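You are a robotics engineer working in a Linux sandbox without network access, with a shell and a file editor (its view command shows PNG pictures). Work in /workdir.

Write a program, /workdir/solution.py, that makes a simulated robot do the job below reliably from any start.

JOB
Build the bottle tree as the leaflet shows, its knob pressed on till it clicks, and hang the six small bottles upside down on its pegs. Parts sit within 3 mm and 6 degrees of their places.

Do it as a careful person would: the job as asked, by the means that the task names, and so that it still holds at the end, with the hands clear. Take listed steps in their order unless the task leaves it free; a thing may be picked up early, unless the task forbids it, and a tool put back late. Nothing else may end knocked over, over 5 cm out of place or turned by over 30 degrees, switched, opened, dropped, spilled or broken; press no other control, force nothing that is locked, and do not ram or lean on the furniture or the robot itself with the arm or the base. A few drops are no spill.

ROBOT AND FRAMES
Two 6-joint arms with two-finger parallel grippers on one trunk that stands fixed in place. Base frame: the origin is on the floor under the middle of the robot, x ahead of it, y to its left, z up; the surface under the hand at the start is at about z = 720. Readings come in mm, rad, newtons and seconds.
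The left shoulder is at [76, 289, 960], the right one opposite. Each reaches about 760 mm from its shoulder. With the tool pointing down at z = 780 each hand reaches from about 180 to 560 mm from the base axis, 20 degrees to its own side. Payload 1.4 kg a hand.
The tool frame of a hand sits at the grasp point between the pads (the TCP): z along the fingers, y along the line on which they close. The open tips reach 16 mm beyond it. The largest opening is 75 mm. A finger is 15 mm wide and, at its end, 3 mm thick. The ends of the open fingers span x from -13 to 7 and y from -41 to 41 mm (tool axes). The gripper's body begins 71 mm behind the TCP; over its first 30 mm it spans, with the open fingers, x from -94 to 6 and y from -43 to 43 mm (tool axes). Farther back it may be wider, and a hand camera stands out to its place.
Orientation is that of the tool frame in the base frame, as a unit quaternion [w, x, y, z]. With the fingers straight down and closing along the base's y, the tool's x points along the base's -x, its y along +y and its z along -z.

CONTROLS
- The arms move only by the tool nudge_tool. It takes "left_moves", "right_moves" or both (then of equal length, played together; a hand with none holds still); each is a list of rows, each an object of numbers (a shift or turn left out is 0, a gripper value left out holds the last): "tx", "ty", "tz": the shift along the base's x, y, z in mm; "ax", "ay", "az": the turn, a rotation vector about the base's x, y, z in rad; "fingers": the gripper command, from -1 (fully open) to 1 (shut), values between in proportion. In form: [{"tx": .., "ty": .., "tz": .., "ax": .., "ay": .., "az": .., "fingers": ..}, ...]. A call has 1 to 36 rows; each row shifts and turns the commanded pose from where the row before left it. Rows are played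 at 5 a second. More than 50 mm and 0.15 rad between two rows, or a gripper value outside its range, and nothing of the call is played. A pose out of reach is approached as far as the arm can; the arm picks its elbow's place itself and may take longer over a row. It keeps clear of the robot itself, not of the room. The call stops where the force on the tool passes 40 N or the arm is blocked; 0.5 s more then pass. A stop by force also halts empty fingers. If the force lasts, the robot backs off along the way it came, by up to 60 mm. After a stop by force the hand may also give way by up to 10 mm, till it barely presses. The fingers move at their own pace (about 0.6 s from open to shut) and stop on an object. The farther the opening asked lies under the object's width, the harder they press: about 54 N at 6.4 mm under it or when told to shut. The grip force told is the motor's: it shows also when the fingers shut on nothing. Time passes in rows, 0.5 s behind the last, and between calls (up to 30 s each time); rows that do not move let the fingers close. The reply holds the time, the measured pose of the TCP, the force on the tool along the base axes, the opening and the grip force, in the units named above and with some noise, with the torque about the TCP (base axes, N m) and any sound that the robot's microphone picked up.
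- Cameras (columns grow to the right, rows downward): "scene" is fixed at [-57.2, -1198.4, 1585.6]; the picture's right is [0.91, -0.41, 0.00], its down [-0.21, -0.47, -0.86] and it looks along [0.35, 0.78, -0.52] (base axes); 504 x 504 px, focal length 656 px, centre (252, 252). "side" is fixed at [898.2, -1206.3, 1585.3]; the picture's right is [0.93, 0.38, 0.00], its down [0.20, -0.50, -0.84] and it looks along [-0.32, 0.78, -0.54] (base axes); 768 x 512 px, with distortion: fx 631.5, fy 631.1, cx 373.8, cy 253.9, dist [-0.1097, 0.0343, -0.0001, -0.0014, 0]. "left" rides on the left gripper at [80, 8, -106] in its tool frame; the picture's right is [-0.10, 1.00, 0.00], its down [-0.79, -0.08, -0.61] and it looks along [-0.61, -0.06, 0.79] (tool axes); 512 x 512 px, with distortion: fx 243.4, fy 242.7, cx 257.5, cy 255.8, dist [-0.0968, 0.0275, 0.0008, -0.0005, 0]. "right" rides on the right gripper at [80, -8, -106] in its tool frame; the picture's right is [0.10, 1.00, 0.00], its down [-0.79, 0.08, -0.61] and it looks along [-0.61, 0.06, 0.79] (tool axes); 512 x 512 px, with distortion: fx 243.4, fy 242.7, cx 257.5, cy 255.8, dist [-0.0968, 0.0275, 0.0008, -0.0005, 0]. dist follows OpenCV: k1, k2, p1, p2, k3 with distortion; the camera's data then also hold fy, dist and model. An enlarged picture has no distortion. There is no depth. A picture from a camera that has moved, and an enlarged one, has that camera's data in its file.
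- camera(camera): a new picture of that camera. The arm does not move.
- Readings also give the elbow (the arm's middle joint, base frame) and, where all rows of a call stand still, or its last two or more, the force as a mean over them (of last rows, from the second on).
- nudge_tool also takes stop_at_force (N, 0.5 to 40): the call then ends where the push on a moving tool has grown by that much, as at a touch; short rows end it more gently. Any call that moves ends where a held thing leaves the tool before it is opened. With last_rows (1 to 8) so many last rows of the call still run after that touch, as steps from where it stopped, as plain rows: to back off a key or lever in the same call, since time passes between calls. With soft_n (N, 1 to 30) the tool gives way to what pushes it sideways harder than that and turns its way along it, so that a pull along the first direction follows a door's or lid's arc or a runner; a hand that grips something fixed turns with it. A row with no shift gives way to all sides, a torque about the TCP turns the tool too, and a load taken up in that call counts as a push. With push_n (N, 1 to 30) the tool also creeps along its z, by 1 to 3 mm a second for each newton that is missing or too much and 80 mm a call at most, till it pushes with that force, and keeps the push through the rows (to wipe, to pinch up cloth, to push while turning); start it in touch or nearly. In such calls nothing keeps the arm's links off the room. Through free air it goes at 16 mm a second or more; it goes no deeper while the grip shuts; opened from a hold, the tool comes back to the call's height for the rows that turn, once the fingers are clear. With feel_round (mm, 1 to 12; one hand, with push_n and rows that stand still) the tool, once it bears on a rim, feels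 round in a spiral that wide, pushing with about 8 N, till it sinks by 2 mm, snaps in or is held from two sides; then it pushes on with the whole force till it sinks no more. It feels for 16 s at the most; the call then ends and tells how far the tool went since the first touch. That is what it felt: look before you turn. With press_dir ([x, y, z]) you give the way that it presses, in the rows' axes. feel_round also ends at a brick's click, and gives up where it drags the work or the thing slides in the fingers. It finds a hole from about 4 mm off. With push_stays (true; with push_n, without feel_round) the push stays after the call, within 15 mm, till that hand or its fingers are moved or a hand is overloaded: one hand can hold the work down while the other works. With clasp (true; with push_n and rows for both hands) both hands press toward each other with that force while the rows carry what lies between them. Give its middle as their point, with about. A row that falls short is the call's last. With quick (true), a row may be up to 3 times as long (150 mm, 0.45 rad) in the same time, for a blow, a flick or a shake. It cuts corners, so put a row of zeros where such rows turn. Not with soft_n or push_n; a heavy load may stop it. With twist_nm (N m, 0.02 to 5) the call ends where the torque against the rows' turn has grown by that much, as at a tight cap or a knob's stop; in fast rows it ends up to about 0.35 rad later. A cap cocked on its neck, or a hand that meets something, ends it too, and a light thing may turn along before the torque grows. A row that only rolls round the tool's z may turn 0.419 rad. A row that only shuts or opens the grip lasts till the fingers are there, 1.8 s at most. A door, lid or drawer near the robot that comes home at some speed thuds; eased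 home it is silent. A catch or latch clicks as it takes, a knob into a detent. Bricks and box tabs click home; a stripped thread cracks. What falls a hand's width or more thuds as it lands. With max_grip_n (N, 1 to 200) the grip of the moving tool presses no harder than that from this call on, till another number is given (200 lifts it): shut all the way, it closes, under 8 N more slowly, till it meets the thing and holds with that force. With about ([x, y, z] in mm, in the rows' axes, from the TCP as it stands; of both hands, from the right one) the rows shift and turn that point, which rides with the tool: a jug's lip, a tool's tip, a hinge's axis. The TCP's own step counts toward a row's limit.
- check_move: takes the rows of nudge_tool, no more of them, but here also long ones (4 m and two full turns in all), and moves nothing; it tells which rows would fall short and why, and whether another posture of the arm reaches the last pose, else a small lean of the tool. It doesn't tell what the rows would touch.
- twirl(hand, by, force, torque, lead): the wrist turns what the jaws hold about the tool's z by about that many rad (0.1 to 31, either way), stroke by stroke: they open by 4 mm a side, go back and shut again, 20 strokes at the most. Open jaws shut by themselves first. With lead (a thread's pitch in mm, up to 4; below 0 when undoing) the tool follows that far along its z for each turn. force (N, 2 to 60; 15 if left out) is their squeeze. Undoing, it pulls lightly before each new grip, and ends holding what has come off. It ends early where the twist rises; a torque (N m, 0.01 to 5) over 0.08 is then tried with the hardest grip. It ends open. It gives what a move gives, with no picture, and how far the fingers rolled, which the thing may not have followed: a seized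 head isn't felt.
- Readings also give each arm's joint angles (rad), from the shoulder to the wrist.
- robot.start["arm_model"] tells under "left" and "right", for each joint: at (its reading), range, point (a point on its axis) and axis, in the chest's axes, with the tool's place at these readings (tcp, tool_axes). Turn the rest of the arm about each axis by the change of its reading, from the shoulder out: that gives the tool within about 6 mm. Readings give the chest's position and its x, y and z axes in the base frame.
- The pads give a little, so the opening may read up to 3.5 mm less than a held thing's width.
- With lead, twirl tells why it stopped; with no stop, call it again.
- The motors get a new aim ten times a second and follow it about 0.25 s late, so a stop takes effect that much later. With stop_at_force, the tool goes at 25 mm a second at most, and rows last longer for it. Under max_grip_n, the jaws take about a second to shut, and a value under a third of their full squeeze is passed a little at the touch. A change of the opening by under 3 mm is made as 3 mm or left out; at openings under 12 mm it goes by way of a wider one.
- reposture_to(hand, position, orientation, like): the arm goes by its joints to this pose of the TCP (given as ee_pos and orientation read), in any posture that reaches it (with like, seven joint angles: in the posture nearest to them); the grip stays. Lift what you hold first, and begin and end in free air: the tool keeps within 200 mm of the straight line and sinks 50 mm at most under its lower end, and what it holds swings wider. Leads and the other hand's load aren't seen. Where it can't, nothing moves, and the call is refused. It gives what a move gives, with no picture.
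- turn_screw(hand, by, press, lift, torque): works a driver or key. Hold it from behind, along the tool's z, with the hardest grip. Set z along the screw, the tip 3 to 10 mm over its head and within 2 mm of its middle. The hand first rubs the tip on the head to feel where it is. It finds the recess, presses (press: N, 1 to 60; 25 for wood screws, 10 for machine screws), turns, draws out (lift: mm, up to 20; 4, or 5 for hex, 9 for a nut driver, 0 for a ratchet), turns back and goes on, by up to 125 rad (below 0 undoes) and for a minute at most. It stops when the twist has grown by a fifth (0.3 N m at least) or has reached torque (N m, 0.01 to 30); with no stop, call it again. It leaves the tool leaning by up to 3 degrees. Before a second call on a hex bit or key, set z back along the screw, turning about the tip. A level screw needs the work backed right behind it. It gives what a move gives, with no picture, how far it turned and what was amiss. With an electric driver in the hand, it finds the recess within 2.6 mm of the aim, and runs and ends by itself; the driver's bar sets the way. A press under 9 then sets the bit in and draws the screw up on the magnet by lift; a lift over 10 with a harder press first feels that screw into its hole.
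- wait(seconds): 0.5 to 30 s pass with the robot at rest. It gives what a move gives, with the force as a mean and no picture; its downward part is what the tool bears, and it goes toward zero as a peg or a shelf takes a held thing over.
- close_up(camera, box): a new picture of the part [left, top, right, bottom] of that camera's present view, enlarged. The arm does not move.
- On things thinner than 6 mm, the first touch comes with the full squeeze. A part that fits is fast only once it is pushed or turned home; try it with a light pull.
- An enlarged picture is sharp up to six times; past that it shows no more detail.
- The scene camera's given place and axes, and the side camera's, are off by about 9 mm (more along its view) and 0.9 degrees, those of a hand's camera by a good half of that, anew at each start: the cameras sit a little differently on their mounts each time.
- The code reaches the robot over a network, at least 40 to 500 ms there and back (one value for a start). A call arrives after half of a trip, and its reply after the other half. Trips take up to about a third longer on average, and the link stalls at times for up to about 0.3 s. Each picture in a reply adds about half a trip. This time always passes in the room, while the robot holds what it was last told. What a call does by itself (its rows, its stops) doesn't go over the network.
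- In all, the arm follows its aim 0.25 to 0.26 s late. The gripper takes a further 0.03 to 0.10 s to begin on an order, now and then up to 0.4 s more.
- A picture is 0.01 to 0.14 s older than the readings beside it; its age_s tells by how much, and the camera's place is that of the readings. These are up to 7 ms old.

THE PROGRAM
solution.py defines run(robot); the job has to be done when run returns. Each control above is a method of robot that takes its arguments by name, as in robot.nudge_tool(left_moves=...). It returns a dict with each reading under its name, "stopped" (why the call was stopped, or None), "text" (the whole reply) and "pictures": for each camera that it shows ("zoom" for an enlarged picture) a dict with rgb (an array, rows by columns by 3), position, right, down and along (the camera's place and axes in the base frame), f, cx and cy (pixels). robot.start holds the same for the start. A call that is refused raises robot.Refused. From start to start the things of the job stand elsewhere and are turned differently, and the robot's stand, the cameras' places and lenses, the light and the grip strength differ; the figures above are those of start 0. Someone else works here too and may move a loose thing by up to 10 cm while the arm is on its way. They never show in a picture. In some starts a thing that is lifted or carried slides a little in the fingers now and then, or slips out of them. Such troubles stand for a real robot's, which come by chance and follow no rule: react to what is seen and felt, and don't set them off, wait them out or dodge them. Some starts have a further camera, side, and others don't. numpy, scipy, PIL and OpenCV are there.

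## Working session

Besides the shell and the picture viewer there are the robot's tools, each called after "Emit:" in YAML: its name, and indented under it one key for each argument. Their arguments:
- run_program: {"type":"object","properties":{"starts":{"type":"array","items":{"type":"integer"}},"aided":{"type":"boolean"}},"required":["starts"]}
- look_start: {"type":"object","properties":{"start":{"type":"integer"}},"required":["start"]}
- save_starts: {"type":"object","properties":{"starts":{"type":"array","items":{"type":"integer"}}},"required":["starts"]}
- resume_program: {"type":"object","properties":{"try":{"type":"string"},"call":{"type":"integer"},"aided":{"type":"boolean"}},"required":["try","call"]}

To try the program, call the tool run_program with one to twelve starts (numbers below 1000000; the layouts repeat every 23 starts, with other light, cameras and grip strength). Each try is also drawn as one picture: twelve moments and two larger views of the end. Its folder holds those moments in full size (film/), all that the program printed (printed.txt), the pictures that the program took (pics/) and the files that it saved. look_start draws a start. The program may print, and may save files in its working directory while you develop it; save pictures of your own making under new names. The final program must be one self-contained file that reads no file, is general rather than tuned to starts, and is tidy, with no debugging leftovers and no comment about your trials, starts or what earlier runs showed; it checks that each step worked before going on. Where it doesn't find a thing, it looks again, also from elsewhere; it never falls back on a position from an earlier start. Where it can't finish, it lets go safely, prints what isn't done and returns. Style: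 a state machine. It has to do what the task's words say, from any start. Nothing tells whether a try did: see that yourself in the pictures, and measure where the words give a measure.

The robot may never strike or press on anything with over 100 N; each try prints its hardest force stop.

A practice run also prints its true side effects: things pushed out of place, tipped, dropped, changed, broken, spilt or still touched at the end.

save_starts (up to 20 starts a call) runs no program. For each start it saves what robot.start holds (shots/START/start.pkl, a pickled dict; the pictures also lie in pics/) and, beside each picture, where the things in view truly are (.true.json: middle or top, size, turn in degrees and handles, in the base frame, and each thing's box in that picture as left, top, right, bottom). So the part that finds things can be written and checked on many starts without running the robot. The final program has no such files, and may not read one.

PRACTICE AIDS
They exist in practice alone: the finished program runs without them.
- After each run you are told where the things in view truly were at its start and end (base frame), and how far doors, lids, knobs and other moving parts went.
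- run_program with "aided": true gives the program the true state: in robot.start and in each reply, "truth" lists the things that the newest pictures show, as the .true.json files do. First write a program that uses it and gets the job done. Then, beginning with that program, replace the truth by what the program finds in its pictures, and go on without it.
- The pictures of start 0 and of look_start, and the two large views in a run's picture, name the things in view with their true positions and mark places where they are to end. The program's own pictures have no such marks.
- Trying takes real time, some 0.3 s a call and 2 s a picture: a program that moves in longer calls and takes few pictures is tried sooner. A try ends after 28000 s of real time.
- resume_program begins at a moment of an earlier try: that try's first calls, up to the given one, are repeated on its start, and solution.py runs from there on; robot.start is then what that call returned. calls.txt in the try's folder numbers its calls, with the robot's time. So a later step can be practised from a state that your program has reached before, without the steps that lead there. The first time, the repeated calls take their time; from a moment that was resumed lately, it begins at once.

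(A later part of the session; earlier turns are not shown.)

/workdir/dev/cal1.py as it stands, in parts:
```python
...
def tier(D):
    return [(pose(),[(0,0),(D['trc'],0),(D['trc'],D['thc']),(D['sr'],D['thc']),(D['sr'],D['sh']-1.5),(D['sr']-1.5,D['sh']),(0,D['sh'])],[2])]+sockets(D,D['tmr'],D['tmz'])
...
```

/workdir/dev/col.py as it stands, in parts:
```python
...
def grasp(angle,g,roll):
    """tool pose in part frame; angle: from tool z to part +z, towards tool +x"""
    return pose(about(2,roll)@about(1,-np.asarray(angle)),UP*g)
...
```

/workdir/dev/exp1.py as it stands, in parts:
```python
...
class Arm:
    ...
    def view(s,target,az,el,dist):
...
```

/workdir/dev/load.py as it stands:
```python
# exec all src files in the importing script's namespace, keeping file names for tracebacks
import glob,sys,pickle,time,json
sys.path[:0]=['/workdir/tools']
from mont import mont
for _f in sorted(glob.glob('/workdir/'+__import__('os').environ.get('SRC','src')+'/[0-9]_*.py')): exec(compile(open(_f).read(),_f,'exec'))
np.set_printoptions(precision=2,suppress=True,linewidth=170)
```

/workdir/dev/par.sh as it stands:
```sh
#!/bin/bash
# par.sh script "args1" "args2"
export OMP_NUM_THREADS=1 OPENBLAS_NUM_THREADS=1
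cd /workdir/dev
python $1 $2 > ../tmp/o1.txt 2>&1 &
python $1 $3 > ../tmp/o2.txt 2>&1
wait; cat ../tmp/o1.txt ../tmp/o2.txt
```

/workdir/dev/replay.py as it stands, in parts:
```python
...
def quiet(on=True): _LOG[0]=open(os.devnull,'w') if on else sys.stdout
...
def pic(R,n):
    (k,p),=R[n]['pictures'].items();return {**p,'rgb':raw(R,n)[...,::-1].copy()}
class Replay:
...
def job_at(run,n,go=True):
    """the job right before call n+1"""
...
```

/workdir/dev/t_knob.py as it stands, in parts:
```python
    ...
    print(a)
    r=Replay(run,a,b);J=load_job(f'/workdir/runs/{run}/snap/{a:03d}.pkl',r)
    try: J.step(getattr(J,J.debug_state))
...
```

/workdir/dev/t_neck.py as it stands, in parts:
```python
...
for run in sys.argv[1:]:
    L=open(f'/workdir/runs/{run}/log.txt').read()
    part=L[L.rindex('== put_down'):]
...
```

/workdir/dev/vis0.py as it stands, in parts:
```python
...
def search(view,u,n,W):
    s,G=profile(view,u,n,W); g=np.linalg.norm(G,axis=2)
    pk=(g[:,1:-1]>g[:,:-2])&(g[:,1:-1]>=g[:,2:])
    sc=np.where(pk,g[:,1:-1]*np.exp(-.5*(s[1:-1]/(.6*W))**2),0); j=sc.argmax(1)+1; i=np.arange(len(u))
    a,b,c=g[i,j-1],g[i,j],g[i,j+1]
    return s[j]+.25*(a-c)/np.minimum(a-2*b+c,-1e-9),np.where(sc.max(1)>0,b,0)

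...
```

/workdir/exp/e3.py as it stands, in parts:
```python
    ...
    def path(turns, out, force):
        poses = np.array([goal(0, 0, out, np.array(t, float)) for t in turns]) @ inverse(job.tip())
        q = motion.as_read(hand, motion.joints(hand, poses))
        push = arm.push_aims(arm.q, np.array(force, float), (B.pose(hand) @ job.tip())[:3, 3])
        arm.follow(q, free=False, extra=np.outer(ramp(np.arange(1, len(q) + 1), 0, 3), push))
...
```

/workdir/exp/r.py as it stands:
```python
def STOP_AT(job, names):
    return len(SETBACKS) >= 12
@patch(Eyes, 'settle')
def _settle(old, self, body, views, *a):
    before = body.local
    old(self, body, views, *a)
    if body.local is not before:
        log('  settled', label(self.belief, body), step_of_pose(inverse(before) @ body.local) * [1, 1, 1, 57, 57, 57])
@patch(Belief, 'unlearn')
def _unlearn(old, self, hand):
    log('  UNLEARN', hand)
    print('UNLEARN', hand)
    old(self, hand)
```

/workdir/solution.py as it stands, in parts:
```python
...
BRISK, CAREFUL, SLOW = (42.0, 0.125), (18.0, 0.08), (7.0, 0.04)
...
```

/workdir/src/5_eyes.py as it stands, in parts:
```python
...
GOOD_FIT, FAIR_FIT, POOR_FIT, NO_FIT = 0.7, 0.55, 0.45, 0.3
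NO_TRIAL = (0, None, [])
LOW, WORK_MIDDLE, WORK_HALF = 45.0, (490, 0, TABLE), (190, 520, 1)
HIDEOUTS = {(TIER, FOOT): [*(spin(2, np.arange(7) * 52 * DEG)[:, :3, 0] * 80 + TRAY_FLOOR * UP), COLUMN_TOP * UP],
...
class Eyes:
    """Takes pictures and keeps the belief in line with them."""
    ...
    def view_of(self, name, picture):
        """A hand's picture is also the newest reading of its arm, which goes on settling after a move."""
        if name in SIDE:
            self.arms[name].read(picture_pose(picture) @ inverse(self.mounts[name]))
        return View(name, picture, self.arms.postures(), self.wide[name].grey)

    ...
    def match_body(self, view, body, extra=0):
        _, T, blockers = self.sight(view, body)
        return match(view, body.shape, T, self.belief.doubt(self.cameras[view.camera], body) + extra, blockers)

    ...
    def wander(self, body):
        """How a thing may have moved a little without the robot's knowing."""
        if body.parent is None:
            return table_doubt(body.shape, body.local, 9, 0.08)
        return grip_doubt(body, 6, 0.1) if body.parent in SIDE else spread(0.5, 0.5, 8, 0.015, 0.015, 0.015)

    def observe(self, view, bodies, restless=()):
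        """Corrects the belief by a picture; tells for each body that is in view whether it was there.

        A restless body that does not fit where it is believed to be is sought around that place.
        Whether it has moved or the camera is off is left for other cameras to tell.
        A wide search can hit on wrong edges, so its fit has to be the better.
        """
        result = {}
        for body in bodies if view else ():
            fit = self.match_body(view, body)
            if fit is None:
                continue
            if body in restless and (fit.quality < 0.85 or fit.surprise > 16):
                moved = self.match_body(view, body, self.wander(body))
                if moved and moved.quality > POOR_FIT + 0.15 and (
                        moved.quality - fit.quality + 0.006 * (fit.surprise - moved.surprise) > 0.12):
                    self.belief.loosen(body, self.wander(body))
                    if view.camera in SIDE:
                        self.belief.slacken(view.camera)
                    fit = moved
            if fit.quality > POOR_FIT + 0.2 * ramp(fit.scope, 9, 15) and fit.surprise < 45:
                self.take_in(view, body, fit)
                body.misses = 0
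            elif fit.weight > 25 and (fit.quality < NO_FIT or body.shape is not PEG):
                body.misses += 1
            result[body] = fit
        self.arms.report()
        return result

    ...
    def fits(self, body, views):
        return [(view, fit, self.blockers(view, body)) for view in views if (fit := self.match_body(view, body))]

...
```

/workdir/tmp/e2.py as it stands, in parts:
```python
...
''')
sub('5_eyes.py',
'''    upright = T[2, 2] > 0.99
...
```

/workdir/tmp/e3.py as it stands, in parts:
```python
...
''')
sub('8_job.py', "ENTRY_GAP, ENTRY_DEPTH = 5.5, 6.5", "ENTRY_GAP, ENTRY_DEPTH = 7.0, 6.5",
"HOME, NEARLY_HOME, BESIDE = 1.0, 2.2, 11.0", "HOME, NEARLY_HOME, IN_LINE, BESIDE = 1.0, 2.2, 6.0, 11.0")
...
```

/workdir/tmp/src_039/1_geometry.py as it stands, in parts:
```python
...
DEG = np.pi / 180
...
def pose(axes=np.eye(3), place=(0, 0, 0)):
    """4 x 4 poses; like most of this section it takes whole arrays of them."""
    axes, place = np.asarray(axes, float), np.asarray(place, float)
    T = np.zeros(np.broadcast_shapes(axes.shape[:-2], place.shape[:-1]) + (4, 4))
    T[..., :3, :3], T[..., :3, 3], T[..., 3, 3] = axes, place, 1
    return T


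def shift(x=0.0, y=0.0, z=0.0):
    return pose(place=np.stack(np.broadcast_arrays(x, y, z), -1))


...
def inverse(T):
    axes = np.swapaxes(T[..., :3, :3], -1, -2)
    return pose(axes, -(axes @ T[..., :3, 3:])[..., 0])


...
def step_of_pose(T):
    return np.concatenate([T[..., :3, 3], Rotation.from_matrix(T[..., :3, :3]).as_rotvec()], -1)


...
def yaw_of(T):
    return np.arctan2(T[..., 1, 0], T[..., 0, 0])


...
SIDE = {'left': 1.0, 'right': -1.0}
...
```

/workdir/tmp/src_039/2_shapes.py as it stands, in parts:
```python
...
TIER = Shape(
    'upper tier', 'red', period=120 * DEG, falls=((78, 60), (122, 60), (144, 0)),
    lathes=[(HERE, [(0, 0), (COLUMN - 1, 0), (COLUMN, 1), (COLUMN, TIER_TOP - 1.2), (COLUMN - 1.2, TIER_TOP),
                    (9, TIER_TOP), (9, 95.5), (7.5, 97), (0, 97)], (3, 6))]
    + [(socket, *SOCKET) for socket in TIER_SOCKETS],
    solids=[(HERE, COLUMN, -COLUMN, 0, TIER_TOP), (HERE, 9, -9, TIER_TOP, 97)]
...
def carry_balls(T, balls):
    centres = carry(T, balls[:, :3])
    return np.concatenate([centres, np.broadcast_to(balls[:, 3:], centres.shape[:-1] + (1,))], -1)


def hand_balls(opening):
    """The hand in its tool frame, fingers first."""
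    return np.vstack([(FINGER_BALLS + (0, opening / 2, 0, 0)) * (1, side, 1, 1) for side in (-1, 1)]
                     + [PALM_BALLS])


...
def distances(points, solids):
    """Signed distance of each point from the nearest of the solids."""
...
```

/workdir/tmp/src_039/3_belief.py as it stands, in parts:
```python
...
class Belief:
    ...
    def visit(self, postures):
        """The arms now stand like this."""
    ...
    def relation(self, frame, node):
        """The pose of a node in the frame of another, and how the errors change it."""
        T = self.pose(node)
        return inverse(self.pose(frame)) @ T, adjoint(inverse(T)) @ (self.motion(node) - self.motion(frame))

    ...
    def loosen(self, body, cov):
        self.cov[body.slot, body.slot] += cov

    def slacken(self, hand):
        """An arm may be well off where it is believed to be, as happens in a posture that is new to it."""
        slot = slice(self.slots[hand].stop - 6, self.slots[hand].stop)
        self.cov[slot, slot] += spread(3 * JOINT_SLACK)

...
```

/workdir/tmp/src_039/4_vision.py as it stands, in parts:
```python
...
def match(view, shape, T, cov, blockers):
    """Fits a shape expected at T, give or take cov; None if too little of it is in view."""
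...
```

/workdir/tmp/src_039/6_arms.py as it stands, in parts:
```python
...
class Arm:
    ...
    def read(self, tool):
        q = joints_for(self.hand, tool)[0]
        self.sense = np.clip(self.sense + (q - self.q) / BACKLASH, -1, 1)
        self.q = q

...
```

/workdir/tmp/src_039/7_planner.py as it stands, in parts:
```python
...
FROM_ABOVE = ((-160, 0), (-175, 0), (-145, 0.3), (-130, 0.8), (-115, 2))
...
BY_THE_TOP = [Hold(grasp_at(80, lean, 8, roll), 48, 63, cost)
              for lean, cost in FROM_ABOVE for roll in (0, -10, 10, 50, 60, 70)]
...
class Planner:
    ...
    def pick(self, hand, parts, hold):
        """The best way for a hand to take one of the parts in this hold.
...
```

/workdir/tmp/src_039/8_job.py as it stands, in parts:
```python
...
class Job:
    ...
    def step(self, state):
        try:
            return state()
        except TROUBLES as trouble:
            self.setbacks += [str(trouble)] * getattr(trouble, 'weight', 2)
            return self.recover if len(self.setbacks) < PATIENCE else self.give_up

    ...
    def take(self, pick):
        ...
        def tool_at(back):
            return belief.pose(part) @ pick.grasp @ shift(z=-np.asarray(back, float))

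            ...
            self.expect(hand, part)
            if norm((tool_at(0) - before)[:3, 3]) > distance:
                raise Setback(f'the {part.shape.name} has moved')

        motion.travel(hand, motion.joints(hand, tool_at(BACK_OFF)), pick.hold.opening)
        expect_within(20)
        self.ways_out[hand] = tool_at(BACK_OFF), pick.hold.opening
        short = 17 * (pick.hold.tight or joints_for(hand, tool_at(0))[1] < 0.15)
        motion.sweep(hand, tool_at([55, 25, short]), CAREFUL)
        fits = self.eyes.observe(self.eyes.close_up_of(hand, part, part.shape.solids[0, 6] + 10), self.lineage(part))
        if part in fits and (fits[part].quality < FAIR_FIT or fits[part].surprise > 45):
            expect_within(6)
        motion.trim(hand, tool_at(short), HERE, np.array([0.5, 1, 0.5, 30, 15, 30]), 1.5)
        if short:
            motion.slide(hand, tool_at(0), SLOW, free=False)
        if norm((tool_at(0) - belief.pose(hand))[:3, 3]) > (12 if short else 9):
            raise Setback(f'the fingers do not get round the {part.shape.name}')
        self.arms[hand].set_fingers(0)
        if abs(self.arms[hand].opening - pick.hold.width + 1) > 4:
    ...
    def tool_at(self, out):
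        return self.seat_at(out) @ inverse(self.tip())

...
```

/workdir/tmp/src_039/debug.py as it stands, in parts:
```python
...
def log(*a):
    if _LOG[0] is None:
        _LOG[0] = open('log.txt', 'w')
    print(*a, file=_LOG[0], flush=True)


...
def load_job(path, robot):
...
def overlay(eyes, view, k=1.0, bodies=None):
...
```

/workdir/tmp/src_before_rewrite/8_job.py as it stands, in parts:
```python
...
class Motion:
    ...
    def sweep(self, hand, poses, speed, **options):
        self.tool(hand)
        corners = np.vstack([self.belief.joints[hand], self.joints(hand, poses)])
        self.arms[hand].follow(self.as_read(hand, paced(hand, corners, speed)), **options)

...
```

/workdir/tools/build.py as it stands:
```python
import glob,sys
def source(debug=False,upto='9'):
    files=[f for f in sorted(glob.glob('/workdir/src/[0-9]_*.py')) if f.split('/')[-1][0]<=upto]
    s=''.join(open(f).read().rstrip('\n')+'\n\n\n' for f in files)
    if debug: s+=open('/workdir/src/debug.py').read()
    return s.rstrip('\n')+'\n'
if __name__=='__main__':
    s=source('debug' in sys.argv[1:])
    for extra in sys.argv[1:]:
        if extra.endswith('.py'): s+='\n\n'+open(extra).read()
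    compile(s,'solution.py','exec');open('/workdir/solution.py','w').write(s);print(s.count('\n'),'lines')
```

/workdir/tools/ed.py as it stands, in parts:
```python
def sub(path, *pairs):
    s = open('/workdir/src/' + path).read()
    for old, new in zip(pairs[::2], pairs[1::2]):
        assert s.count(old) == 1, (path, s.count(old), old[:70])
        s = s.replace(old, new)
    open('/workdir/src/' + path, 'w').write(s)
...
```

```bash
cd /workdir && export OMP_NUM_THREADS=1 OPENBLAS_NUM_THREADS=1; python - <<'E'
import glob,re,collections
n=0;C=collections.Counter()
for f in sorted(glob.glob('runs/0[23]*/log.txt')):
    if int(f[5:8])<26: continue
    L=open(f).read().split('\n');n+=1
    state=''
    for i,l in enumerate(L):
        if l.startswith('=='): state=l
        m=re.match(r'\s+#(\d+) look (\w+) f(\d+) (.*)',l)
        if m and (int(m[3])<250 or (m[2] in('scene','side') and int(m[3])<760)):
            for name,q,s in re.findall(r'(\w+):q([\d.]+)s(\d+)',m[4]):
                if float(q)>0.5 and int(s)>=45:
                    C[name[:3],state.split()[1]]+=1
                    if name[:4] in('hold','foot','bott') or 'check' in state and name[:3]!='peg': print(f[5:17],state[:32],m[1],m[2],name,q,s)
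print(n,C)
E
```

```text
027_start234 == hand_over @598 t977 cpu72  601 left bott5 0.71 48
037_start414 == check @728 t1156 cpu103  729 left knob0 0.92 53
039_start430 == fetch @158 t216 cpu35 right p 161 right hold0 0.92 49
039_start430 == fetch @158 t216 cpu35 right p 168 right hold0 0.84 61
71 Counter({('peg', 'choose'): 19, ('peg', 'turn'): 14, ('peg', 'hand_over'): 2, ('kno', 'choose'): 2, ('kno', 'hand_over'): 2, ('hol', 'fetch'): 2, ('bot', 'hand_over'): 1, ('kno', 'check'): 1, ('peg', 'approach'): 1})
```

```bash
cd /workdir && export OMP_NUM_THREADS=1 OPENBLAS_NUM_THREADS=1 && python - <<'E'
import sys;sys.path.insert(0,'tools')
from ed import *
sub('5_eyes.py','''NO_TRIAL = (0, None, [])
''','''MOST_SURPRISE = 45
NO_TRIAL = (0, None, [])
''','''    def observe(self, view, bodies, restless=()):
        """Corrects the belief by a picture; tells for each body that is in view whether it was there.

        A restless body that does not fit where it is believed to be is sought around that place.
        Whether it has moved or the camera is off is left for other cameras to tell.
        A wide search can hit on wrong edges, so its fit has to be the better.
        """
''','''    def match_around(self, view, body, fit):
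        """Seeks a thing around the place where it fits badly, and gives the fit that is to be believed.

        Whether it has moved or the camera is off is left for other cameras to tell.
        """
        moved = self.match_body(view, body, self.wander(body))
        if not moved or moved.quality < POOR_FIT + 0.15:
            return fit
        gain = moved.quality - fit.quality + 0.006 * (fit.surprise - moved.surprise)
        if gain < 0.12 and (fit.surprise < MOST_SURPRISE or moved.quality < GOOD_FIT):
            return fit
        self.belief.loosen(body, self.wander(body))
        if view.camera in SIDE:
            self.belief.slacken(view.camera)
        return moved if moved.surprise < MOST_SURPRISE else self.match_body(view, body) or moved

    def observe(self, view, bodies, restless=()):
        """Corrects the belief by a picture, in which the restless bodies may have moved; gives the fits.

        A wide search can hit on wrong edges, so its fit has to be the better.
        """
''','''                moved = self.match_body(view, body, self.wander(body))
                if moved and moved.quality > POOR_FIT + 0.15 and (
                        moved.quality - fit.quality + 0.006 * (fit.surprise - moved.surprise) > 0.12):
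                    self.belief.loosen(body, self.wander(body))
                    if view.camera in SIDE:
                        self.belief.slacken(view.camera)
                    fit = moved
''','''                fit = self.match_around(view, body, fit)
''','''and fit.surprise < 45:''','''and fit.surprise < MOST_SURPRISE:''')
sub('8_job.py','fits[part].surprise > 45','fits[part].surprise > MOST_SURPRISE')
E
cd dev; cat > t_430.py <<'E'
from replay import *
run='039_start430'
r=Replay(run,158,165);J=load_job(f'/workdir/runs/{run}/snap/158.pkl',r)
try: J.step(getattr(J,J.debug_state))
except Done: pass
v=J.eyes.view_of('right',pic(r.R,161))
cv2.imwrite('/workdir/tmp/m.jpg',overlay(J.eyes,v,1.5))
print(J.holder.local[:3,3])
E
python t_430.py; cat t_same.py; time ./par.sh t_same.py "039_start426 039_start428" "039_start429 039_start431"
```

```text
  #161 look right f243 hold0:q0.92s32d9 peg2:q0.89d9 peg3:q0.95d9 peg4:q0.89d9 peg5:q0.77d9
diverged at 162 nudge_tool camera
[476.4 249.3 719.6]
# the plain build replayed on a recorded run: must make the same calls
import sys,pickle,numpy as np,importlib.util,time
from replay import replies,pic
spec=importlib.util.spec_from_file_location('sol','/workdir/solution.py');sol=importlib.util.module_from_spec(spec);sys.modules['sol']=sol;spec.loader.exec_module(sol)
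def flat(x): return [v for k in sorted(x) for v in flat(x[k])] if isinstance(x,dict) else [v for y in x for v in flat(y)] if isinstance(x,(list,tuple)) else [] if isinstance(x,str) else [x]
class Stop(BaseException): pass
for run in sys.argv[1:]:
    R=replies(run);n=[0];worst=[0]
    class Rb:
        start=R[0]
        class Refused(Exception): pass
        def __getattr__(s,name):
            def call(**kw):
                n[0]+=1;r=R[n[0]];a,b=flat(kw),flat(r['call'][1])
                if r['call'][0]!=name or len(a)!=len(b) or (a and np.abs(np.subtract(a,b)).max()>1.5): print(name,str(kw)[:200],str(r["call"])[:200]);raise Stop
                if a and name!='close_up': worst[0]=max(worst[0],np.abs(np.subtract(a,b)).max())
                return {k:v for k,v in {**r,'pictures':{k:pic(R,n[0]) for k in r['pictures']}}.items() if k not in('truth','call')}
            return call
    t=time.time()
    try: sol.run(Rb())
    except Stop: print('diverged')
    print(run,n[0],'of',max(R),'worst',worst[0],'%.0fs'%(time.time()-t))
The bottle tree is built and the six bottles hang on it.
calls 702 t 1210 cpu 93 {'survey': 1, 'turn': 5, 'fetch': 15, 'enter': 14, 'regrip': 0, 'put_down': 0, 'check': 14} ['the upper tier has moved']
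039_start426 702 of 702 worst 0 94s
Traceback (most recent call last):
  File "/workdir/dev/t_same.py", line 20, in <module>
    try: sol.run(Rb())
         ~~~~~~~^^^^^^
  File "/workdir/solution.py", line 2939, in run
    job = Job(tap)
  File "/workdir/solution.py", line 2121, in __init__
    self.arms = Arms(robot)
                ~~~~^^^^^^^
  File "/workdir/solution.py", line 1440, in __init__
    self.belief = Belief(self.postures())
                  ~~~~~~^^^^^^^^^^^^^^^^^
  File "/workdir/solution.py", line 483, in __init__
    self.visit(postures)
    ~~~~~~~~~~^^^^^^^^^^
  File "/workdir/solution.py", line 2982, in f
    if B.bodies[i].local is not local:
       ~~~~~~~~^^^
IndexError: list index out of range
The bottle tree is built and the six bottles hang on it.
calls 703 t 1000 cpu 100 {'survey': 2, 'turn': 4, 'fetch': 16, 'enter': 14, 'regrip': 0, 'put_down': 0, 'check': 14} ['the upper tier has moved', 'a move was cut short (stopped in row 6 (righ']
039_start429 703 of 703 worst 0 101s
Traceback (most recent call last):
  File "/workdir/dev/t_same.py", line 20, in <module>
    try: sol.run(Rb())
         ~~~~~~~^^^^^^
  File "/workdir/solution.py", line 2939, in run
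    job = Job(tap)
  File "/workdir/solution.py", line 2121, in __init__
    self.arms = Arms(robot)
                ~~~~^^^^^^^
  File "/workdir/solution.py", line 1440, in __init__
    self.belief = Belief(self.postures())
                  ~~~~~~^^^^^^^^^^^^^^^^^
  File "/workdir/solution.py", line 483, in __init__
    self.visit(postures)
    ~~~~~~~~~~^^^^^^^^^^
  File "/workdir/solution.py", line 2982, in f
    if B.bodies[i].local is not local:
       ~~~~~~~~^^^
IndexError: list index out of range
real	1m41.965s
user	3m12.091s
sys	0m1.408s
```

View /workdir/tmp/m.jpg

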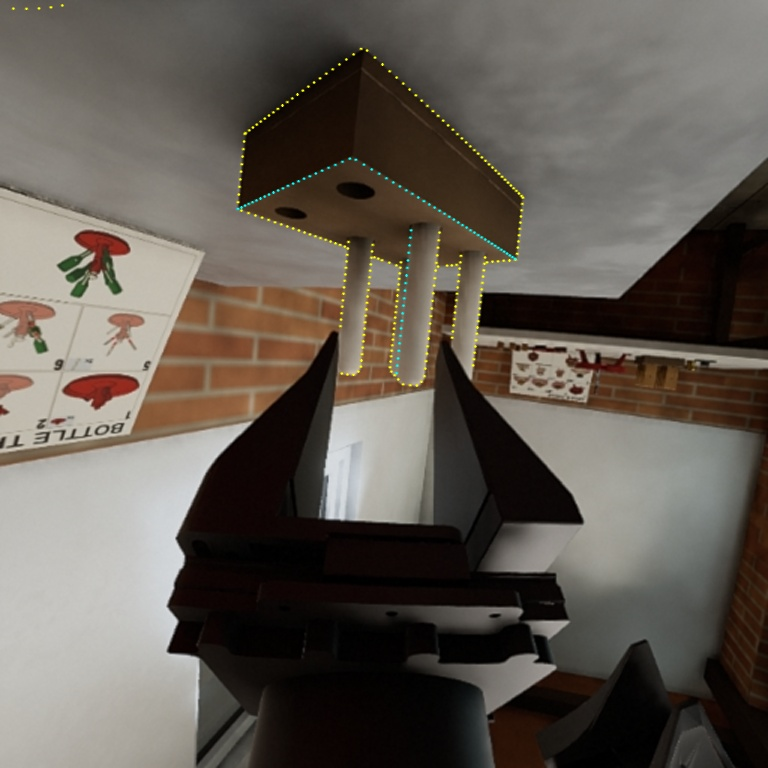

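```bash
cd /workdir && export OMP_NUM_THREADS=1 OPENBLAS_NUM_THREADS=1 && ls -dlt dev/* | head -8; python tools/build.py && cd dev && time ./par.sh t_same.py "039_start426 039_start428" "039_start429 039_start431"; cd ..; grep -l "SETBACK the upper tier has moved" runs/0[23]*/log.txt
```

```text
-rw-r--r-- 1 agent agent 1198541 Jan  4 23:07 dev/ops.pkl
-rw-r--r-- 1 agent agent 4695783 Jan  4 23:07 dev/replies.pkl
-rw-r--r-- 1 agent agent   71580 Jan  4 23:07 dev/log.txt
drwxr-xr-x 2 agent agent    4096 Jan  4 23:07 dev/snap
drwxr-xr-x 2 agent agent   12288 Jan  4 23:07 dev/ov
-rw-r--r-- 1 agent agent     291 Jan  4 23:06 dev/t_430.py
-rw-r--r-- 1 agent agent     538 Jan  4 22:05 dev/t_knob.py
-rw-r--r-- 1 agent agent     524 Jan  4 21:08 dev/t_glass414.py
2733 lines
The bottle tree is built and the six bottles hang on it.
039_start426 702 of 702 worst 0 89s
The bottle tree is built and the six bottles hang on it.
039_start428 624 of 624 worst 0 82s
The bottle tree is built and the six bottles hang on it.
039_start429 703 of 703 worst 0 96s
The bottle tree is built and the six bottles hang on it.
039_start431 701 of 701 worst 0 93s
runs/039_start426/log.txt
runs/039_start429/log.txt
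real	3m9.863s
user	5m53.103s
sys	0m2.443s
```

```bash
cd /workdir/dev && export OMP_NUM_THREADS=1 OPENBLAS_NUM_THREADS=1 && cat > t_tier.py <<'E'
from replay import *
quiet()
np.set_printoptions(precision=1,suppress=True,linewidth=200)
import re
for run in sys.argv[1:]:
    L=open(f'/workdir/runs/{run}/log.txt').read()
    m=re.search(r'== fetch @(\d+) .* (left|right) tier0',L);a,h=int(m[1]),m[2]
    n=int(re.search(r'#(\d+) look '+h,L[m.end():])[1])
    Jend,_=job_at(run,10**4,False);Be=Jend.belief
    r=Replay(run,a,n+1);J=load_job(f'/workdir/runs/{run}/snap/{a:03d}.pkl',r)
    P=[];old=Eyes.look
    def look(self,cam,*b):
        out=old(self,cam,*b);P.append((dict(self.belief.postures),self.belief.relation(self.cameras[h],J.tier)[0]));return out
    Eyes.look=look
    try: J.step(J.fetch)
    except Done: pass
    Eyes.look=old
    B=J.belief;goal=B.pose(J.tier)@J.pick.grasp
    d=step_of_pose(inverse(goal)@B.pose(h))
    Be.visit(P[0][0]);tier=Be.pose(Jend.eyes.cameras[h])@P[0][1];Be.visit(B.postures)
    e=step_of_pose(inverse(tier@J.pick.grasp)@Be.pose(h))
    def clear(T):
        f=carry_balls(T,hand_balls(63));return (distances(f[:,:3],TIER.solids)-f[:,3]).min()
    print(run,h,'hold',BY_THE_TOP.index(J.pick.hold) if J.pick.hold in BY_THE_TOP else [np.allclose(x.grasp,J.pick.hold.grasp) for x in BY_THE_TOP].index(True),'believed',d[:3],'hindsight',e[:3],e[3:]/DEG,'clear %.1f -> %.1f'%(clear(J.pick.grasp),clear(inverse(tier)@Be.pose(h))))
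E
./par.sh t_tier.py "$(cd ../runs; ls -d 038*)" "$(cd ../runs; ls -d 039*)"; grep -n "def grasp_at" -A12 ../src/7_planner.py; grep -n "def sweep" -A32 ../src/7_planner.py
```

```text
038_start415 left hold 22 believed [ 0.2 -0.5 -0.3] hindsight [1.9 0.  0.1] [0.2 0.1 0.2] clear 7.2 -> 7.1
038_start416 right hold 18 believed [-1.1  1.5  0.9] hindsight [1.  2.5 1.8] [0.3 0.2 0.1] clear 7.2 -> 4.7
038_start417 left hold 18 believed [ 2.3 -1.7  0.9] hindsight [ 3.9  1.5 -0.3] [-0.4  0.6 -0.4] clear 7.2 -> 3.7
038_start418 left hold 16 believed [1.8 0.3 1.2] hindsight [2.9 0.2 1.5] [-0.6  0.4 -0.6] clear 7.1 -> 6.5
038_start420 left hold 12 believed [ 0.5 -0.6  1.1] hindsight [2.3 0.7 0.9] [-0.2  0.3 -0.5] clear 7.1 -> 6.4
038_start421 left hold 16 believed [-0.6  0.6  0.3] hindsight [0.7 2.1 0.4] [-0.2 -0.1  0.1] clear 7.1 -> 4.9
038_start422 left hold 19 believed [0.9 0.9 0.1] hindsight [ 2.8  3.7 -1.5] [-0.8  0.4 -0.4] clear 5.9 -> 3.2
038_start423 left hold 4 believed [ 0.8 -0.1  1.3] hindsight [ 1.1 -0.3  2.5] [-0.  -0.1  0.4] clear 7.0 -> 5.7
039_start424 left hold 12 believed [2.1 0.9 2.4] hindsight [ 4.4 -0.6  1.7] [-0.1  0.6  0.1] clear 7.1 -> 5.4
039_start425 left hold 24 believed [ 1.1 -2.   0.9] hindsight [ 2.2 -2.1  1. ] [ 0.1  0.2 -0.3] clear 6.0 -> 3.6
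039_start426 left hold 13 believed [-2.4 -2.  -3.3] hindsight [-2.4 -1.8 -3.6] [ 0.3  0.1 -0.4] clear 5.9 -> 5.2
039_start428 left hold 0 believed [2.2 0.  0.9] hindsight [2.5 0.8 0.8] [-0.5  0.2 -0.3] clear 7.1 -> 6.3
039_start429 left hold 12 believed [-6.8  0.4 -1.4] hindsight [-4.   1.4  0.7] [-0.7 -1.4 -0.4] clear 7.1 -> 5.6
039_start430 left hold 22 believed [ 1.  -0.7  1.4] hindsight [ 1.9 -0.3  0.9] [-0.3  0.1  0.1] clear 7.2 -> 6.8
039_start431 left hold 16 believed [ 2.3 -0.2  1.6] hindsight [ 2.4 -1.8  0.9] [0.4 0.1 0.5] clear 7.1 -> 5.2
039_start432 left hold 20 believed [-0.1 -1.2  0.2] hindsight [ 0.5 -1.8  0.3] [0.9 0.1 0. ] clear 5.9 -> 5.2
19:def grasp_at(height, lean, ahead=0.0, roll=0.0):
20-    """The part's axis runs so far ahead of the TCP, lean degrees from the fingers toward the camera."""
21-    return shift(z=height) @ spin(2, roll * DEG) @ spin(1, -lean * DEG) @ shift(z=-ahead)
22-
23-
24-@dataclass(eq=False)
25-class Kind:
26-    """How a part is handled.
27-
28-    standing, fallen, fitting: the holds for taking it as it stands or lies, and for setting it in.
29-    tip: its frame that goes ahead, along -z; depth: how far it goes on; stays: from how far on
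30-    it stays there by itself; slump: how it sinks when let go.
31-    forces: the N that are tried in turn to press it home; twist: how far it is turned to and fro meanwhile.
```

```bash
cd /workdir/dev && export OMP_NUM_THREADS=1 OPENBLAS_NUM_THREADS=1 && rm -rf ops.pkl replies.pkl log.txt snap ov && python - <<'E'
from load import *
np.set_printoptions(precision=1,suppress=True,linewidth=200)
for i,h in enumerate(BY_THE_TOP):
    def clear(x,y,zs=range(-4,60,2)):
        return min((distances((f:=carry_balls(h.grasp@shift(x,y,-z),hand_balls(63)))[:,:3],TIER.solids)-f[:,3]).min() for z in zs)
    print(i,FROM_ABOVE[i//6][0],(0,-10,10,50,60,70)[i%6],np.array([clear(x,0) for x in (-10,-7,-4,0,4,7,10)]),np.array([clear(-3,y) for y in (-4,-2,2,4)]))
E
cat ../src/6_arms.py
```

```text
0 -160 0 [ 7.4  7.1  7.1  7.1  4.8  1.9 -1. ] [3.1 5.1 5.1 3.1]
1 -160 -10 [ 7.4  7.1  7.1  3.9  0.5 -1.9 -4. ] [3.1 5.1 5.1 3.1]
2 -160 10 [ 7.4  7.1  7.1  3.9  0.5 -1.9 -4. ] [3.1 5.1 5.1 3.1]
3 -160 50 [ 0.3 -0.  -0.   0.7  2.2  3.6  5.3] [ 3.   1.5 -1.3 -2.6]
4 -160 60 [-0.3  0.6  1.9  4.   6.4  7.1  7.1] [1.1 1.6 1.6 1.1]
5 -160 70 [ 0.3 -0.  -0.   0.7  2.2  3.6  5.3] [-2.6 -1.3  1.5  3. ]
6 -175 0 [ 7.6  7.2  7.1  6.3  2.8  0.3 -2. ] [3.1 5.1 5.1 3.1]
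7 -175 -10 [ 7.6  7.2  5.1  2.  -0.7 -2.3 -3.3] [2.9 3.6 5.1 3.1]
8 -175 10 [ 7.6  7.2  5.1  2.  -0.7 -2.3 -3.3] [3.1 5.1 3.6 2.9]
9 -175 50 [-2.1 -1.7 -0.8  1.2  3.4  5.   6.8] [ 2.3  0.9 -1.6 -2.7]
10 -175 60 [-1.8  0.   1.8  4.   6.8  7.1  7.1] [1.7 1.7 1.7 1.7]
11 -175 70 [-2.1 -1.7 -0.8  1.2  3.4  5.   6.8] [-2.7 -1.6  0.9  2.3]
12 -145 0 [7.3 7.1 7.1 7.1 5.4 2.7 0. ] [3.1 5.1 5.1 3.1]
13 -145 -10 [ 7.3  7.1  7.1  5.5  2.1 -0.4 -2.8] [3.1 5.1 5.1 3.1]
14 -145 10 [ 7.3  7.1  7.1  5.5  2.1 -0.4 -2.8] [3.1 5.1 5.1 3.1]
15 -145 50 [1.3 1.2 1.4 1.1 1.4 1.9 2.8] [ 3.1  2.7 -0.1 -0.5]
16 -145 60 [3.1 2.5 2.7 3.7 5.  6.2 7.1] [1.4 2.  2.  1.4]
17 -145 70 [1.3 1.2 1.4 1.1 1.4 1.9 2.8] [-0.5 -0.1  2.7  3.1]
18 -130 0 [ 7.2  7.1  7.1  7.1  4.1  1.3 -1.3] [3.1 5.1 5.1 3.1]
19 -130 -10 [ 7.2  7.1  7.1  4.9  1.6 -0.6 -2.7] [3.1 5.1 5.1 3.1]
20 -130 10 [ 7.2  7.1  7.1  4.9  1.6 -0.6 -2.7] [3.1 5.1 5.1 3.1]
21 -130 50 [2.9 2.  1.4 1.  1.  1.1 1. ] [ 3.1  2.6  0.1 -1.1]
22 -130 60 [4.3 4.2 4.4 4.2 4.4 4.7 5.1] [3.1 3.8 3.8 3.1]
23 -130 70 [2.9 2.  1.4 1.  1.  1.1 1. ] [-1.1  0.1  2.6  3.1]
24 -115 0 [ 7.2  7.1  7.1  5.   1.  -1.9 -4.1] [3.1 5.1 5.1 3.1]
25 -115 -10 [ 7.2  7.1  7.1  3.8  0.4 -1.7 -3.7] [3.1 5.1 5.1 3.1]
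26 -115 10 [ 7.2  7.1  7.1  3.8  0.4 -1.7 -3.7] [3.1 5.1 5.1 3.1]
27 -115 50 [ 5.6  3.5  2.2  0.8 -0.5 -1.2 -1.7] [ 3.1  3.2  0.5 -0.8]
28 -115 60 [6.6 5.2 4.5 3.8 3.3 3.1 3. ] [3.  3.6 3.6 3. ]
29 -115 70 [ 5.6  3.5  2.2  0.8 -0.5 -1.2 -1.7] [-0.8  0.5  3.2  3.1]
# ----------------------------------------------------------------------------------------- arms

class Setback(Exception):
    """A step did not go as planned; the weight tells how much of the job's patience that uses up."""

    def __init__(self, text, weight=1):
        super().__init__(text)
        self.weight = weight


ROW_KEYS = ('tx', 'ty', 'tz', 'ax', 'ay', 'az')
ROW_LIMIT, ROWS_A_CALL = (49.0, 0.148), 36
BRISK, CAREFUL, SLOW = (42.0, 0.125), (18.0, 0.08), (7.0, 0.04)
STIFFNESS = np.array([80.0, 80.0, 80.0, 10.0, 10.0, 10.0])
FRICTION = np.array([0.0, 0.16, 0.16, 0.055, 0.06, 0.075])
IDLE_BAND = np.array([0.0075, 0.0085, 0.0085, 0.022, 0.0185, 0.018])
SWING = np.array([0.001, 0.003, 0.008, 0.005, 0.001, 0.001])
STEP_SCATTER = np.array([0.0025, 0.006, 0.007, 0.007, 0.004, 0.004])
BACKLASH, ASTRAY = 0.0023, 0.075
LEAST_BEND, SHORTFALL = 0.2, 4.5
JOINT_SETS = (np.arange(64)[:, None] >> np.arange(6)) % 2


def tool_steps(hand, path):
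    """Shift and turn of the tool, in the base's axes, between neighbours on a path of joint angles."""
    T = tool_pose(hand, path)
    turns = Rotation.from_matrix(T[1:, :3, :3] @ np.swapaxes(T[:-1, :3, :3], 1, 2)).as_rotvec()
    return np.hstack([np.diff(T[:, :3, 3], axis=0), turns])


def duration(steps, speed):
    return np.maximum(norm(steps[:, :3]) / speed[0], norm(steps[:, 3:]) / speed[1])


def paced(hand, corners, speed):
    """A point for each row along a path through the corners, easing in and out."""
    path = np.vstack([np.linspace(a, b, 12) for a, b in zip(corners, corners[1:])])
    rows = np.maximum(duration(tool_steps(hand, path), speed), np.abs(np.diff(path, axis=0)).max(1) / 0.16)
    along = np.r_[0, np.cumsum(rows + 1e-9)]
    count = np.arange(1, int(along[-1]) + 4)
    pace = np.cumsum(np.minimum(np.minimum(count, count[::-1]) / 2.5, 1))
    return np.column_stack([np.interp(pace / pace[-1] * along[-1], along, joint) for joint in path.T])


class Arm:
    """One arm in the joint angles of its readings.

    A joint comes to rest short of its aim, by a droop and by a friction band against its way,
    which is narrower after a sudden step. Both are learned from the moves and added to the aims.
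    """

    def __init__(self, arms, hand):
        self.arms, self.hand = arms, hand
        self.q = joints_for(hand, read_pose(hand, arms.reply))[0]
        self.aim, self.aim_known = self.q, False
        self.sense, self.droop, self.droop_here = np.zeros((3, 6))
        self.band, self.load = IDLE_BAND, 0.0

    @property
    def opening(self):
        return self.arms.reply[self.hand + '_gripper_width']

    @property
    def grip(self):
        return self.arms.reply[self.hand + '_grip_force']

    def read(self, tool):
        q = joints_for(self.hand, tool)[0]
        self.sense = np.clip(self.sense + (q - self.q) / BACKLASH, -1, 1)
        self.q = q

    def push_aims(self, q, force, point):
        """What to add to the aims for a force in N at a point."""
        return np.r_[force, np.cross(point, force)] @ joint_steps(self.hand, q) / 1000 / STIFFNESS

    def local_droop(self, q):
        return self.droop_here * np.exp(-np.abs(q - self.q).max() / 0.3)

    def aims_for(self, q, way):
        """The aims that bring the joints to rest at q when they come that way, from -1 to 1."""
        band = self.band + FRICTION * np.abs(gravity_torques(self.hand, q, self.load)) / STIFFNESS
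        lift = self.push_aims(q, 9.81 * self.load * UP, tool_pose(self.hand, q)[:3, 3])
        return q + self.droop + self.local_droop(q) + way * band + lift

    def play(self, aims, opening=None):
        """Sends the aims as rows."""
        rows = []
        for aim in np.clip(aims, JOINT_LOW, JOINT_HIGH):
            count = 1
            while duration(steps := tool_steps(self.hand, np.linspace(self.aim, aim, count + 1)), ROW_LIMIT).max() > 1:
                count += 1
            rows += [dict(zip(ROW_KEYS, map(float, step))) for step in steps]
            self.aim = aim
        if opening is not None:
            rows[0]['fingers'] = float(1 - 2 * opening / OPEN)
        self.aim_known = False
        for first in range(0, len(rows), ROWS_A_CALL):
            self.arms.call('nudge_tool', **{self.hand + '_moves': rows[first:first + ROWS_A_CALL]})
        self.aim_known = True

    def follow(self, path, opening=None, free=True, extra=0):
        """Moves through the points of a path, one a row; extra is added to their aims."""
        way = np.clip((path[min(2, len(path) - 1)] - self.q) / 0.001, -1, 1)
        aims = [self.aims_for(self.q, 0.8 * way)]
        for before, q, more in zip([self.q, *path], path, np.broadcast_to(extra, np.shape(path))):
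            way = np.clip(way + (q - before) / 0.001, -1, 1)
            aims.append(self.aims_for(q, way) + more - way * SWING * (len(path) == 1))
        far = np.abs(path - self.q).max() > 0.05
        self.droop_here = self.local_droop(path[-1])
        self.play(aims, opening)
        if free and np.abs(path[-1] - self.q).max() > ASTRAY:
            self.aim_known = False
            raise Setback(f'the {self.hand} arm did not get where it was sent')
        if free:
            short = np.clip(path[-1] - self.q, -0.02, 0.02) * (np.abs(way) == 1)
            self.droop, self.droop_here = self.droop + 0.04 * short, self.droop_here + 0.25 * short
            self.band = np.clip(self.band + 0.05 * short * way, 0.3 * IDLE_BAND, 2.5 * IDLE_BAND)
            if far:
                self.sense = np.where(np.abs(way) == 1, way, self.sense)
                self.arms.report()

    def relax(self):
        """Takes off whatever force the aims put on the work."""
        self.play(np.linspace(self.aim, self.aims_for(self.q, 0), 3)[1:])

    def set_fingers(self, opening):
        """Returns when the fingers are there, or have stopped on something."""
        self.play([self.aim], opening)
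        for _ in range(3):
            before = self.opening
            if abs(before - opening) < 2 or (before > opening and self.grip > 20):
                break
            self.play([self.aim])
            if abs(self.opening - before) < 0.5:
                break

    def jump_to(self, q):
        """Goes to q by the robot's own motion, after which the aim is known again."""
        aim = np.clip(self.aims_for(q, 0), JOINT_LOW, JOINT_HIGH)
        T = tool_pose(self.hand, aim)
        x, y, z, w = map(float, Rotation.from_matrix(T[:3, :3]).as_quat())
        self.aim_known = True
        self.arms.call('reposture_to', hand=self.hand, position=T[:3, 3].tolist(), orientation=[w, x, y, z])
        self.aim = aim


class Arms(dict):
    """Both arms, the last reply of the robot, and the belief that follows its readings."""

    def __init__(self, robot):
        super().__init__()
        self.robot, self.reply, self.heard = robot, robot.start, ''
        self.update({hand: Arm(self, hand) for hand in SIDE})
        self.belief = Belief(self.postures())

    def call(self, control, **arguments):
        """Makes a move. A stop sets the aims of both arms to about where they are, and raises a Setback."""
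        try:
            self.reply = getattr(self.robot, control)(**arguments)
        except self.robot.Refused as refusal:
            raise Setback(f'the robot refused a move: {refusal}') from refusal
        self.heard += str(self.reply.get('heard') or '')
        for hand, arm in self.items():
            arm.read(read_pose(hand, self.reply))
        self.report()
        if stop := self.reply['stopped'] or next((key for key in self.reply if 'out of reach' in key), None):
            for arm in self.values():
                arm.aim, arm.aim_known = arm.q, False
            raise Setback(f'a move was cut short ({stop})')

    def postures(self):
        return {hand: Posture(arm.q, arm.sense, arm.opening, arm.load) for hand, arm in self.items()}

    def report(self):
        self.belief.visit(self.postures())


class Motion:
    """Moves the arms to true poses, as far as the belief knows them."""

    def __init__(self, arms, planner):
        self.arms, self.belief, self.planner = arms, arms.belief, planner

    def as_read(self, hand, path):
        """What the joints will read along a path of true angles."""
        arm, belief = self.arms[hand], self.belief
        sense, result = arm.sense, []
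        for before, q in zip([belief.joints[hand], *path], path):
            sense = np.clip(sense + (q - before) / BACKLASH, -1, 1)
            result.append(q - belief.error_terms(hand, Posture(q, sense, 0, arm.load)) @ belief.errors[hand])
        return np.array(result)

    @staticmethod
    def joints(hand, poses):
        """Toward a pose that is only just out of reach, the arm stretches as far as it can."""
        q, room = joints_for(hand, poses, LEAST_BEND)
        if np.min(room) < -0.06 or np.max(norm((tool_pose(hand, q) - poses)[..., :3, 3])) > SHORTFALL:
            raise Setback(f'the {hand} hand cannot reach there')
        return q

    def travel(self, hand, goal, opening=None):
        arm = self.arms[hand]
        corners = self.planner.way(hand, goal, opening or arm.opening)
        arm.follow(self.as_read(hand, paced(hand, corners, BRISK)), opening)

    def park(self, hand):
        rest = self.planner.rest(hand)
        if np.abs(self.belief.joints[hand] - rest).max() > 0.1:
            self.travel(hand, rest)

    def sweep(self, hand, poses, speed, free=True):
        corners = np.vstack([self.belief.joints[hand], self.joints(hand, poses)])
        self.arms[hand].follow(self.as_read(hand, paced(hand, corners, speed)), free=free)

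    def slide(self, hand, goal, speed, free=True):
        """Moves the tool to a pose in a straight line."""
        start = self.belief.pose(hand)
        step = step_of_pose(inverse(start) @ goal)
        self.sweep(hand, start @ pose_of_step(np.outer(np.linspace(0.2, 1, 5), step)), speed, free)

    def effects(self, hand, frame):
        """How each joint moves a frame that rides on the tool, as a small step in that frame."""
        return adjoint(inverse(self.belief.pose(hand) @ frame)) @ joint_steps(hand, self.belief.joints[hand])

    def trim(self, hand, goal, frame, weights, enough):
        """Nudges a frame that rides on the tool onto a goal, with the joints that step most surely."""
        for attempt in range(6):
            error = weights * step_of_pose(inverse(self.belief.pose(hand) @ frame) @ goal)
            effects = weights[:, None] * self.effects(hand, frame)
            moves = (np.linalg.pinv(effects * JOINT_SETS[:, None], 1e-3) @ error) * JOINT_SETS
            misses = norm(error - moves @ effects.T) ** 2 + 0.5 * JOINT_SETS @ (STEP_SCATTER * norm(effects.T)) ** 2
            move = moves[(misses + 100 * norm(moves) ** 2).argmin()]
            if norm(error) < enough * (1 + 0.12 * attempt) or not move.any():
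                break
            self.arms[hand].follow(self.as_read(hand, [self.belief.joints[hand] + move]))

    def press(self, hand, poses, frame, force):
        """Takes the tool through poses, one a row, while a frame on it bears on the work with a force."""
        arm = self.arms[hand]
        path = self.as_read(hand, self.joints(hand, poses))
        shares = ramp(np.arange(1, len(path) + 1), 0, 2 + norm(force) / 6)
        arm.follow(path, free=False, extra=[arm.push_aims(q, share * force, (tool_pose(hand, q) @ frame)[:3, 3])
                                            for q, share in zip(path, shares)])
        arm.relax()
```

```bash
cd /workdir/dev && export OMP_NUM_THREADS=1 OPENBLAS_NUM_THREADS=1 && python - <<'E'
from replay import *
quiet()
np.set_printoptions(precision=1,suppress=True,linewidth=200)
for run,mid,t in (('039_start429',(384,465),-40),('039_start426',(572,186),88)):
    print(run,'true axis',np.array(mid)-11*np.array([np.cos((t+90)*DEG),np.sin((t+90)*DEG)]),t%120)
    for n in (15,18,21,25,28,30):
        J,r=job_at(run,n);T=J.belief.pose(J.tier);print(n,T[:3,3],round(yaw_of(T)/DEG%120,1),'hand',J.belief.pose('left')[:3,3],J.arms['left'].q/DEG)
E
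sed -n 35,46p ../runs/039_start429/log.txt | cut -c1-160; sed -n 35,46p ../runs/039_start426/log.txt | cut -c1-160
```

```text
039_start429 true axis [376.9 456.6] 80
15 [377.5 456.4 720. ] 50.1 hand [ 348.   347.4 1052.4] [10.1 -4.1  3.  69.5 -0.2 -0.2]
18 [379.5 456.1 720. ] 50.1 hand [345.9 420.8 859.1] [ 17.8  -0.2  48.   13.6  17.3 -27.4]
21 [394.8 461.6 720.2] 41.2 hand [379.6 456.4 808.7] [ 22.   15.8  45.2  -2.4  15.5 -22.7]
25 [394.8 461.5 720.2] 41.2 hand [349.  423.5 863.2] [ 18.1  -0.2  46.7  14.9  17.1 -26.8]
28 [390.4 460.  720.1] 34.4 hand [385.5 456.5 805.4] [26.6 16.8 45.1 -5.1 -1.8  2. ]
30 [391.5 459.9 720.1] 34.4 hand [387.9 458.5 805.1] [26.6 16.9 44.8 -5.4 -1.8  1.9]
039_start426 true axis [583.  185.6] 88
15 [574.4 192.8 720. ] 58.4 hand [ 335.4  351.8 1047.9] [ 9.9 -3.7  2.6 69.6 -0.1 -0.3]
18 [574.1 192.4 720. ] 58.4 hand [561.8 239.  857.9] [ -0.8  48.8 -25.4  51.  -35.3  67.8]
21 [580.5 190.3 720. ] 66.7 hand [571.3 196.7 811.1] [ -5.8  54.3 -24.4  41.8 -33.8  62. ]
25 [580.5 190.4 720. ] 66.7 hand [558.4 234.  860.6] [ -1.2  48.2 -25.1  51.3 -34.7  66.9]
28 [577.8 190.4 720. ] 69.4 hand [572.4 189.8 803.9] [-15.6  46.8  -7.3  18.1  17.2 -29.5]
30 [578.3 190.2 720.1] 69.6 hand [575.2 189.2 806.1] [-15.6  46.7  -7.6  17.9  17.3 -29.3]
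== fetch @25 t44 cpu19 left tier0
  #26 t47 nudge l6 p[352.1 440.1 857.3] F[-0.5 -2.9  2.5] w63.0 g0.1
  #27 look left f243 hold0:q1.00 tier0:q0.96d4 knob0:q0.60 peg3:q0.68 peg4:q0.62 peg5:q0.80
  #28 t50 nudge l8 p[383.2 457.8 800. ] F[-5.6 -0.5  1.6] w63.0 g0.1
  #29 look left f416 tier0:q0.91s12
  trim [ 2.   0.5  1.1 -0.2  0.1 -0.5] -> [ 2.   0.5  1.1 -0.2  0.1 -0.5]
  #30 t51 nudge l1 p[385.6 458.8 800.8] F[-7.4 -0.9  2.4] w46.8 g55.1
  #31 t54 nudge l7 p[385.4 459.6 854.7] F[ 0.2  0.4 -5.8] w46.8 g55.0
== choose @31 t54 cpu19 
== approach @31 t54 cpu19 left tier0
  #32 t58 nudge l18 p[516.7  12.5 950.2] F[-9.9  6.9 -4.6] w46.8 g55.0
  #33 look left f243 foot0:q0.88 tier0:q0.94d4 bott2:q0.91s8 bott3:q0.85 bott4:q0.87 bott5:q0.84
== fetch @25 t53 cpu20 left tier0
  #26 t58 nudge l16 p[545.6 165.8 863.2] F[ 8.  -2.1  0. ] w63.1 g0.1
  #27 look left f243 foot0:q1.00 tier0:q0.87d3 knob0:q0.26s10 peg4:q0.87
  #28 t61 nudge l7 p[583.5 183.2 809. ] F[-7.1  1.3  1.5] w63.1 g0.0
  #29 look left f430 tier0:q0.87
  trim [ 0.6 -0.4  1.3  0.3 -0.   0.1] -> [ 0.6 -0.4  1.3  0.3 -0.   0.1]
  #30 t64 nudge l1 p[585.9 183.  811.2] F[-7.   1.4  1.5] w46.7 g57.9
  #31 t66 nudge l7 p[585.8 183.2 865.8] F[-0.1 -0.9 -5.5] w46.7 g57.7
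== choose @31 t66 cpu20 
== approach @31 t66 cpu20 left tier0
  #32 t70 nudge l15 p[497.  -52.3 965.5] F[-6.6  6.1 -3.7] w46.7 g57.7
  #33 look left f243 foot0:q0.87 tier0:q0.76d4 bott1:q0.82 bott2:q0.78 bott3:q0.89 bott4:q0.78 bott5:q0.80
```

```bash
cd /workdir && export OMP_NUM_THREADS=1 OPENBLAS_NUM_THREADS=1 && python - <<'E'
import sys;sys.path.insert(0,'tools')
from ed import *
sub('8_job.py','motion.sweep(hand, tool_at([55, 25, short]), CAREFUL)','motion.sweep(hand, tool_at([55, 25, short]), SLOW)')
E
rm -rf tmp/src_040 && cp -r src tmp/src_040 && python tools/build.py debug exp/r.py && python -m py_compile solution.py
```

```text
3041 lines
```

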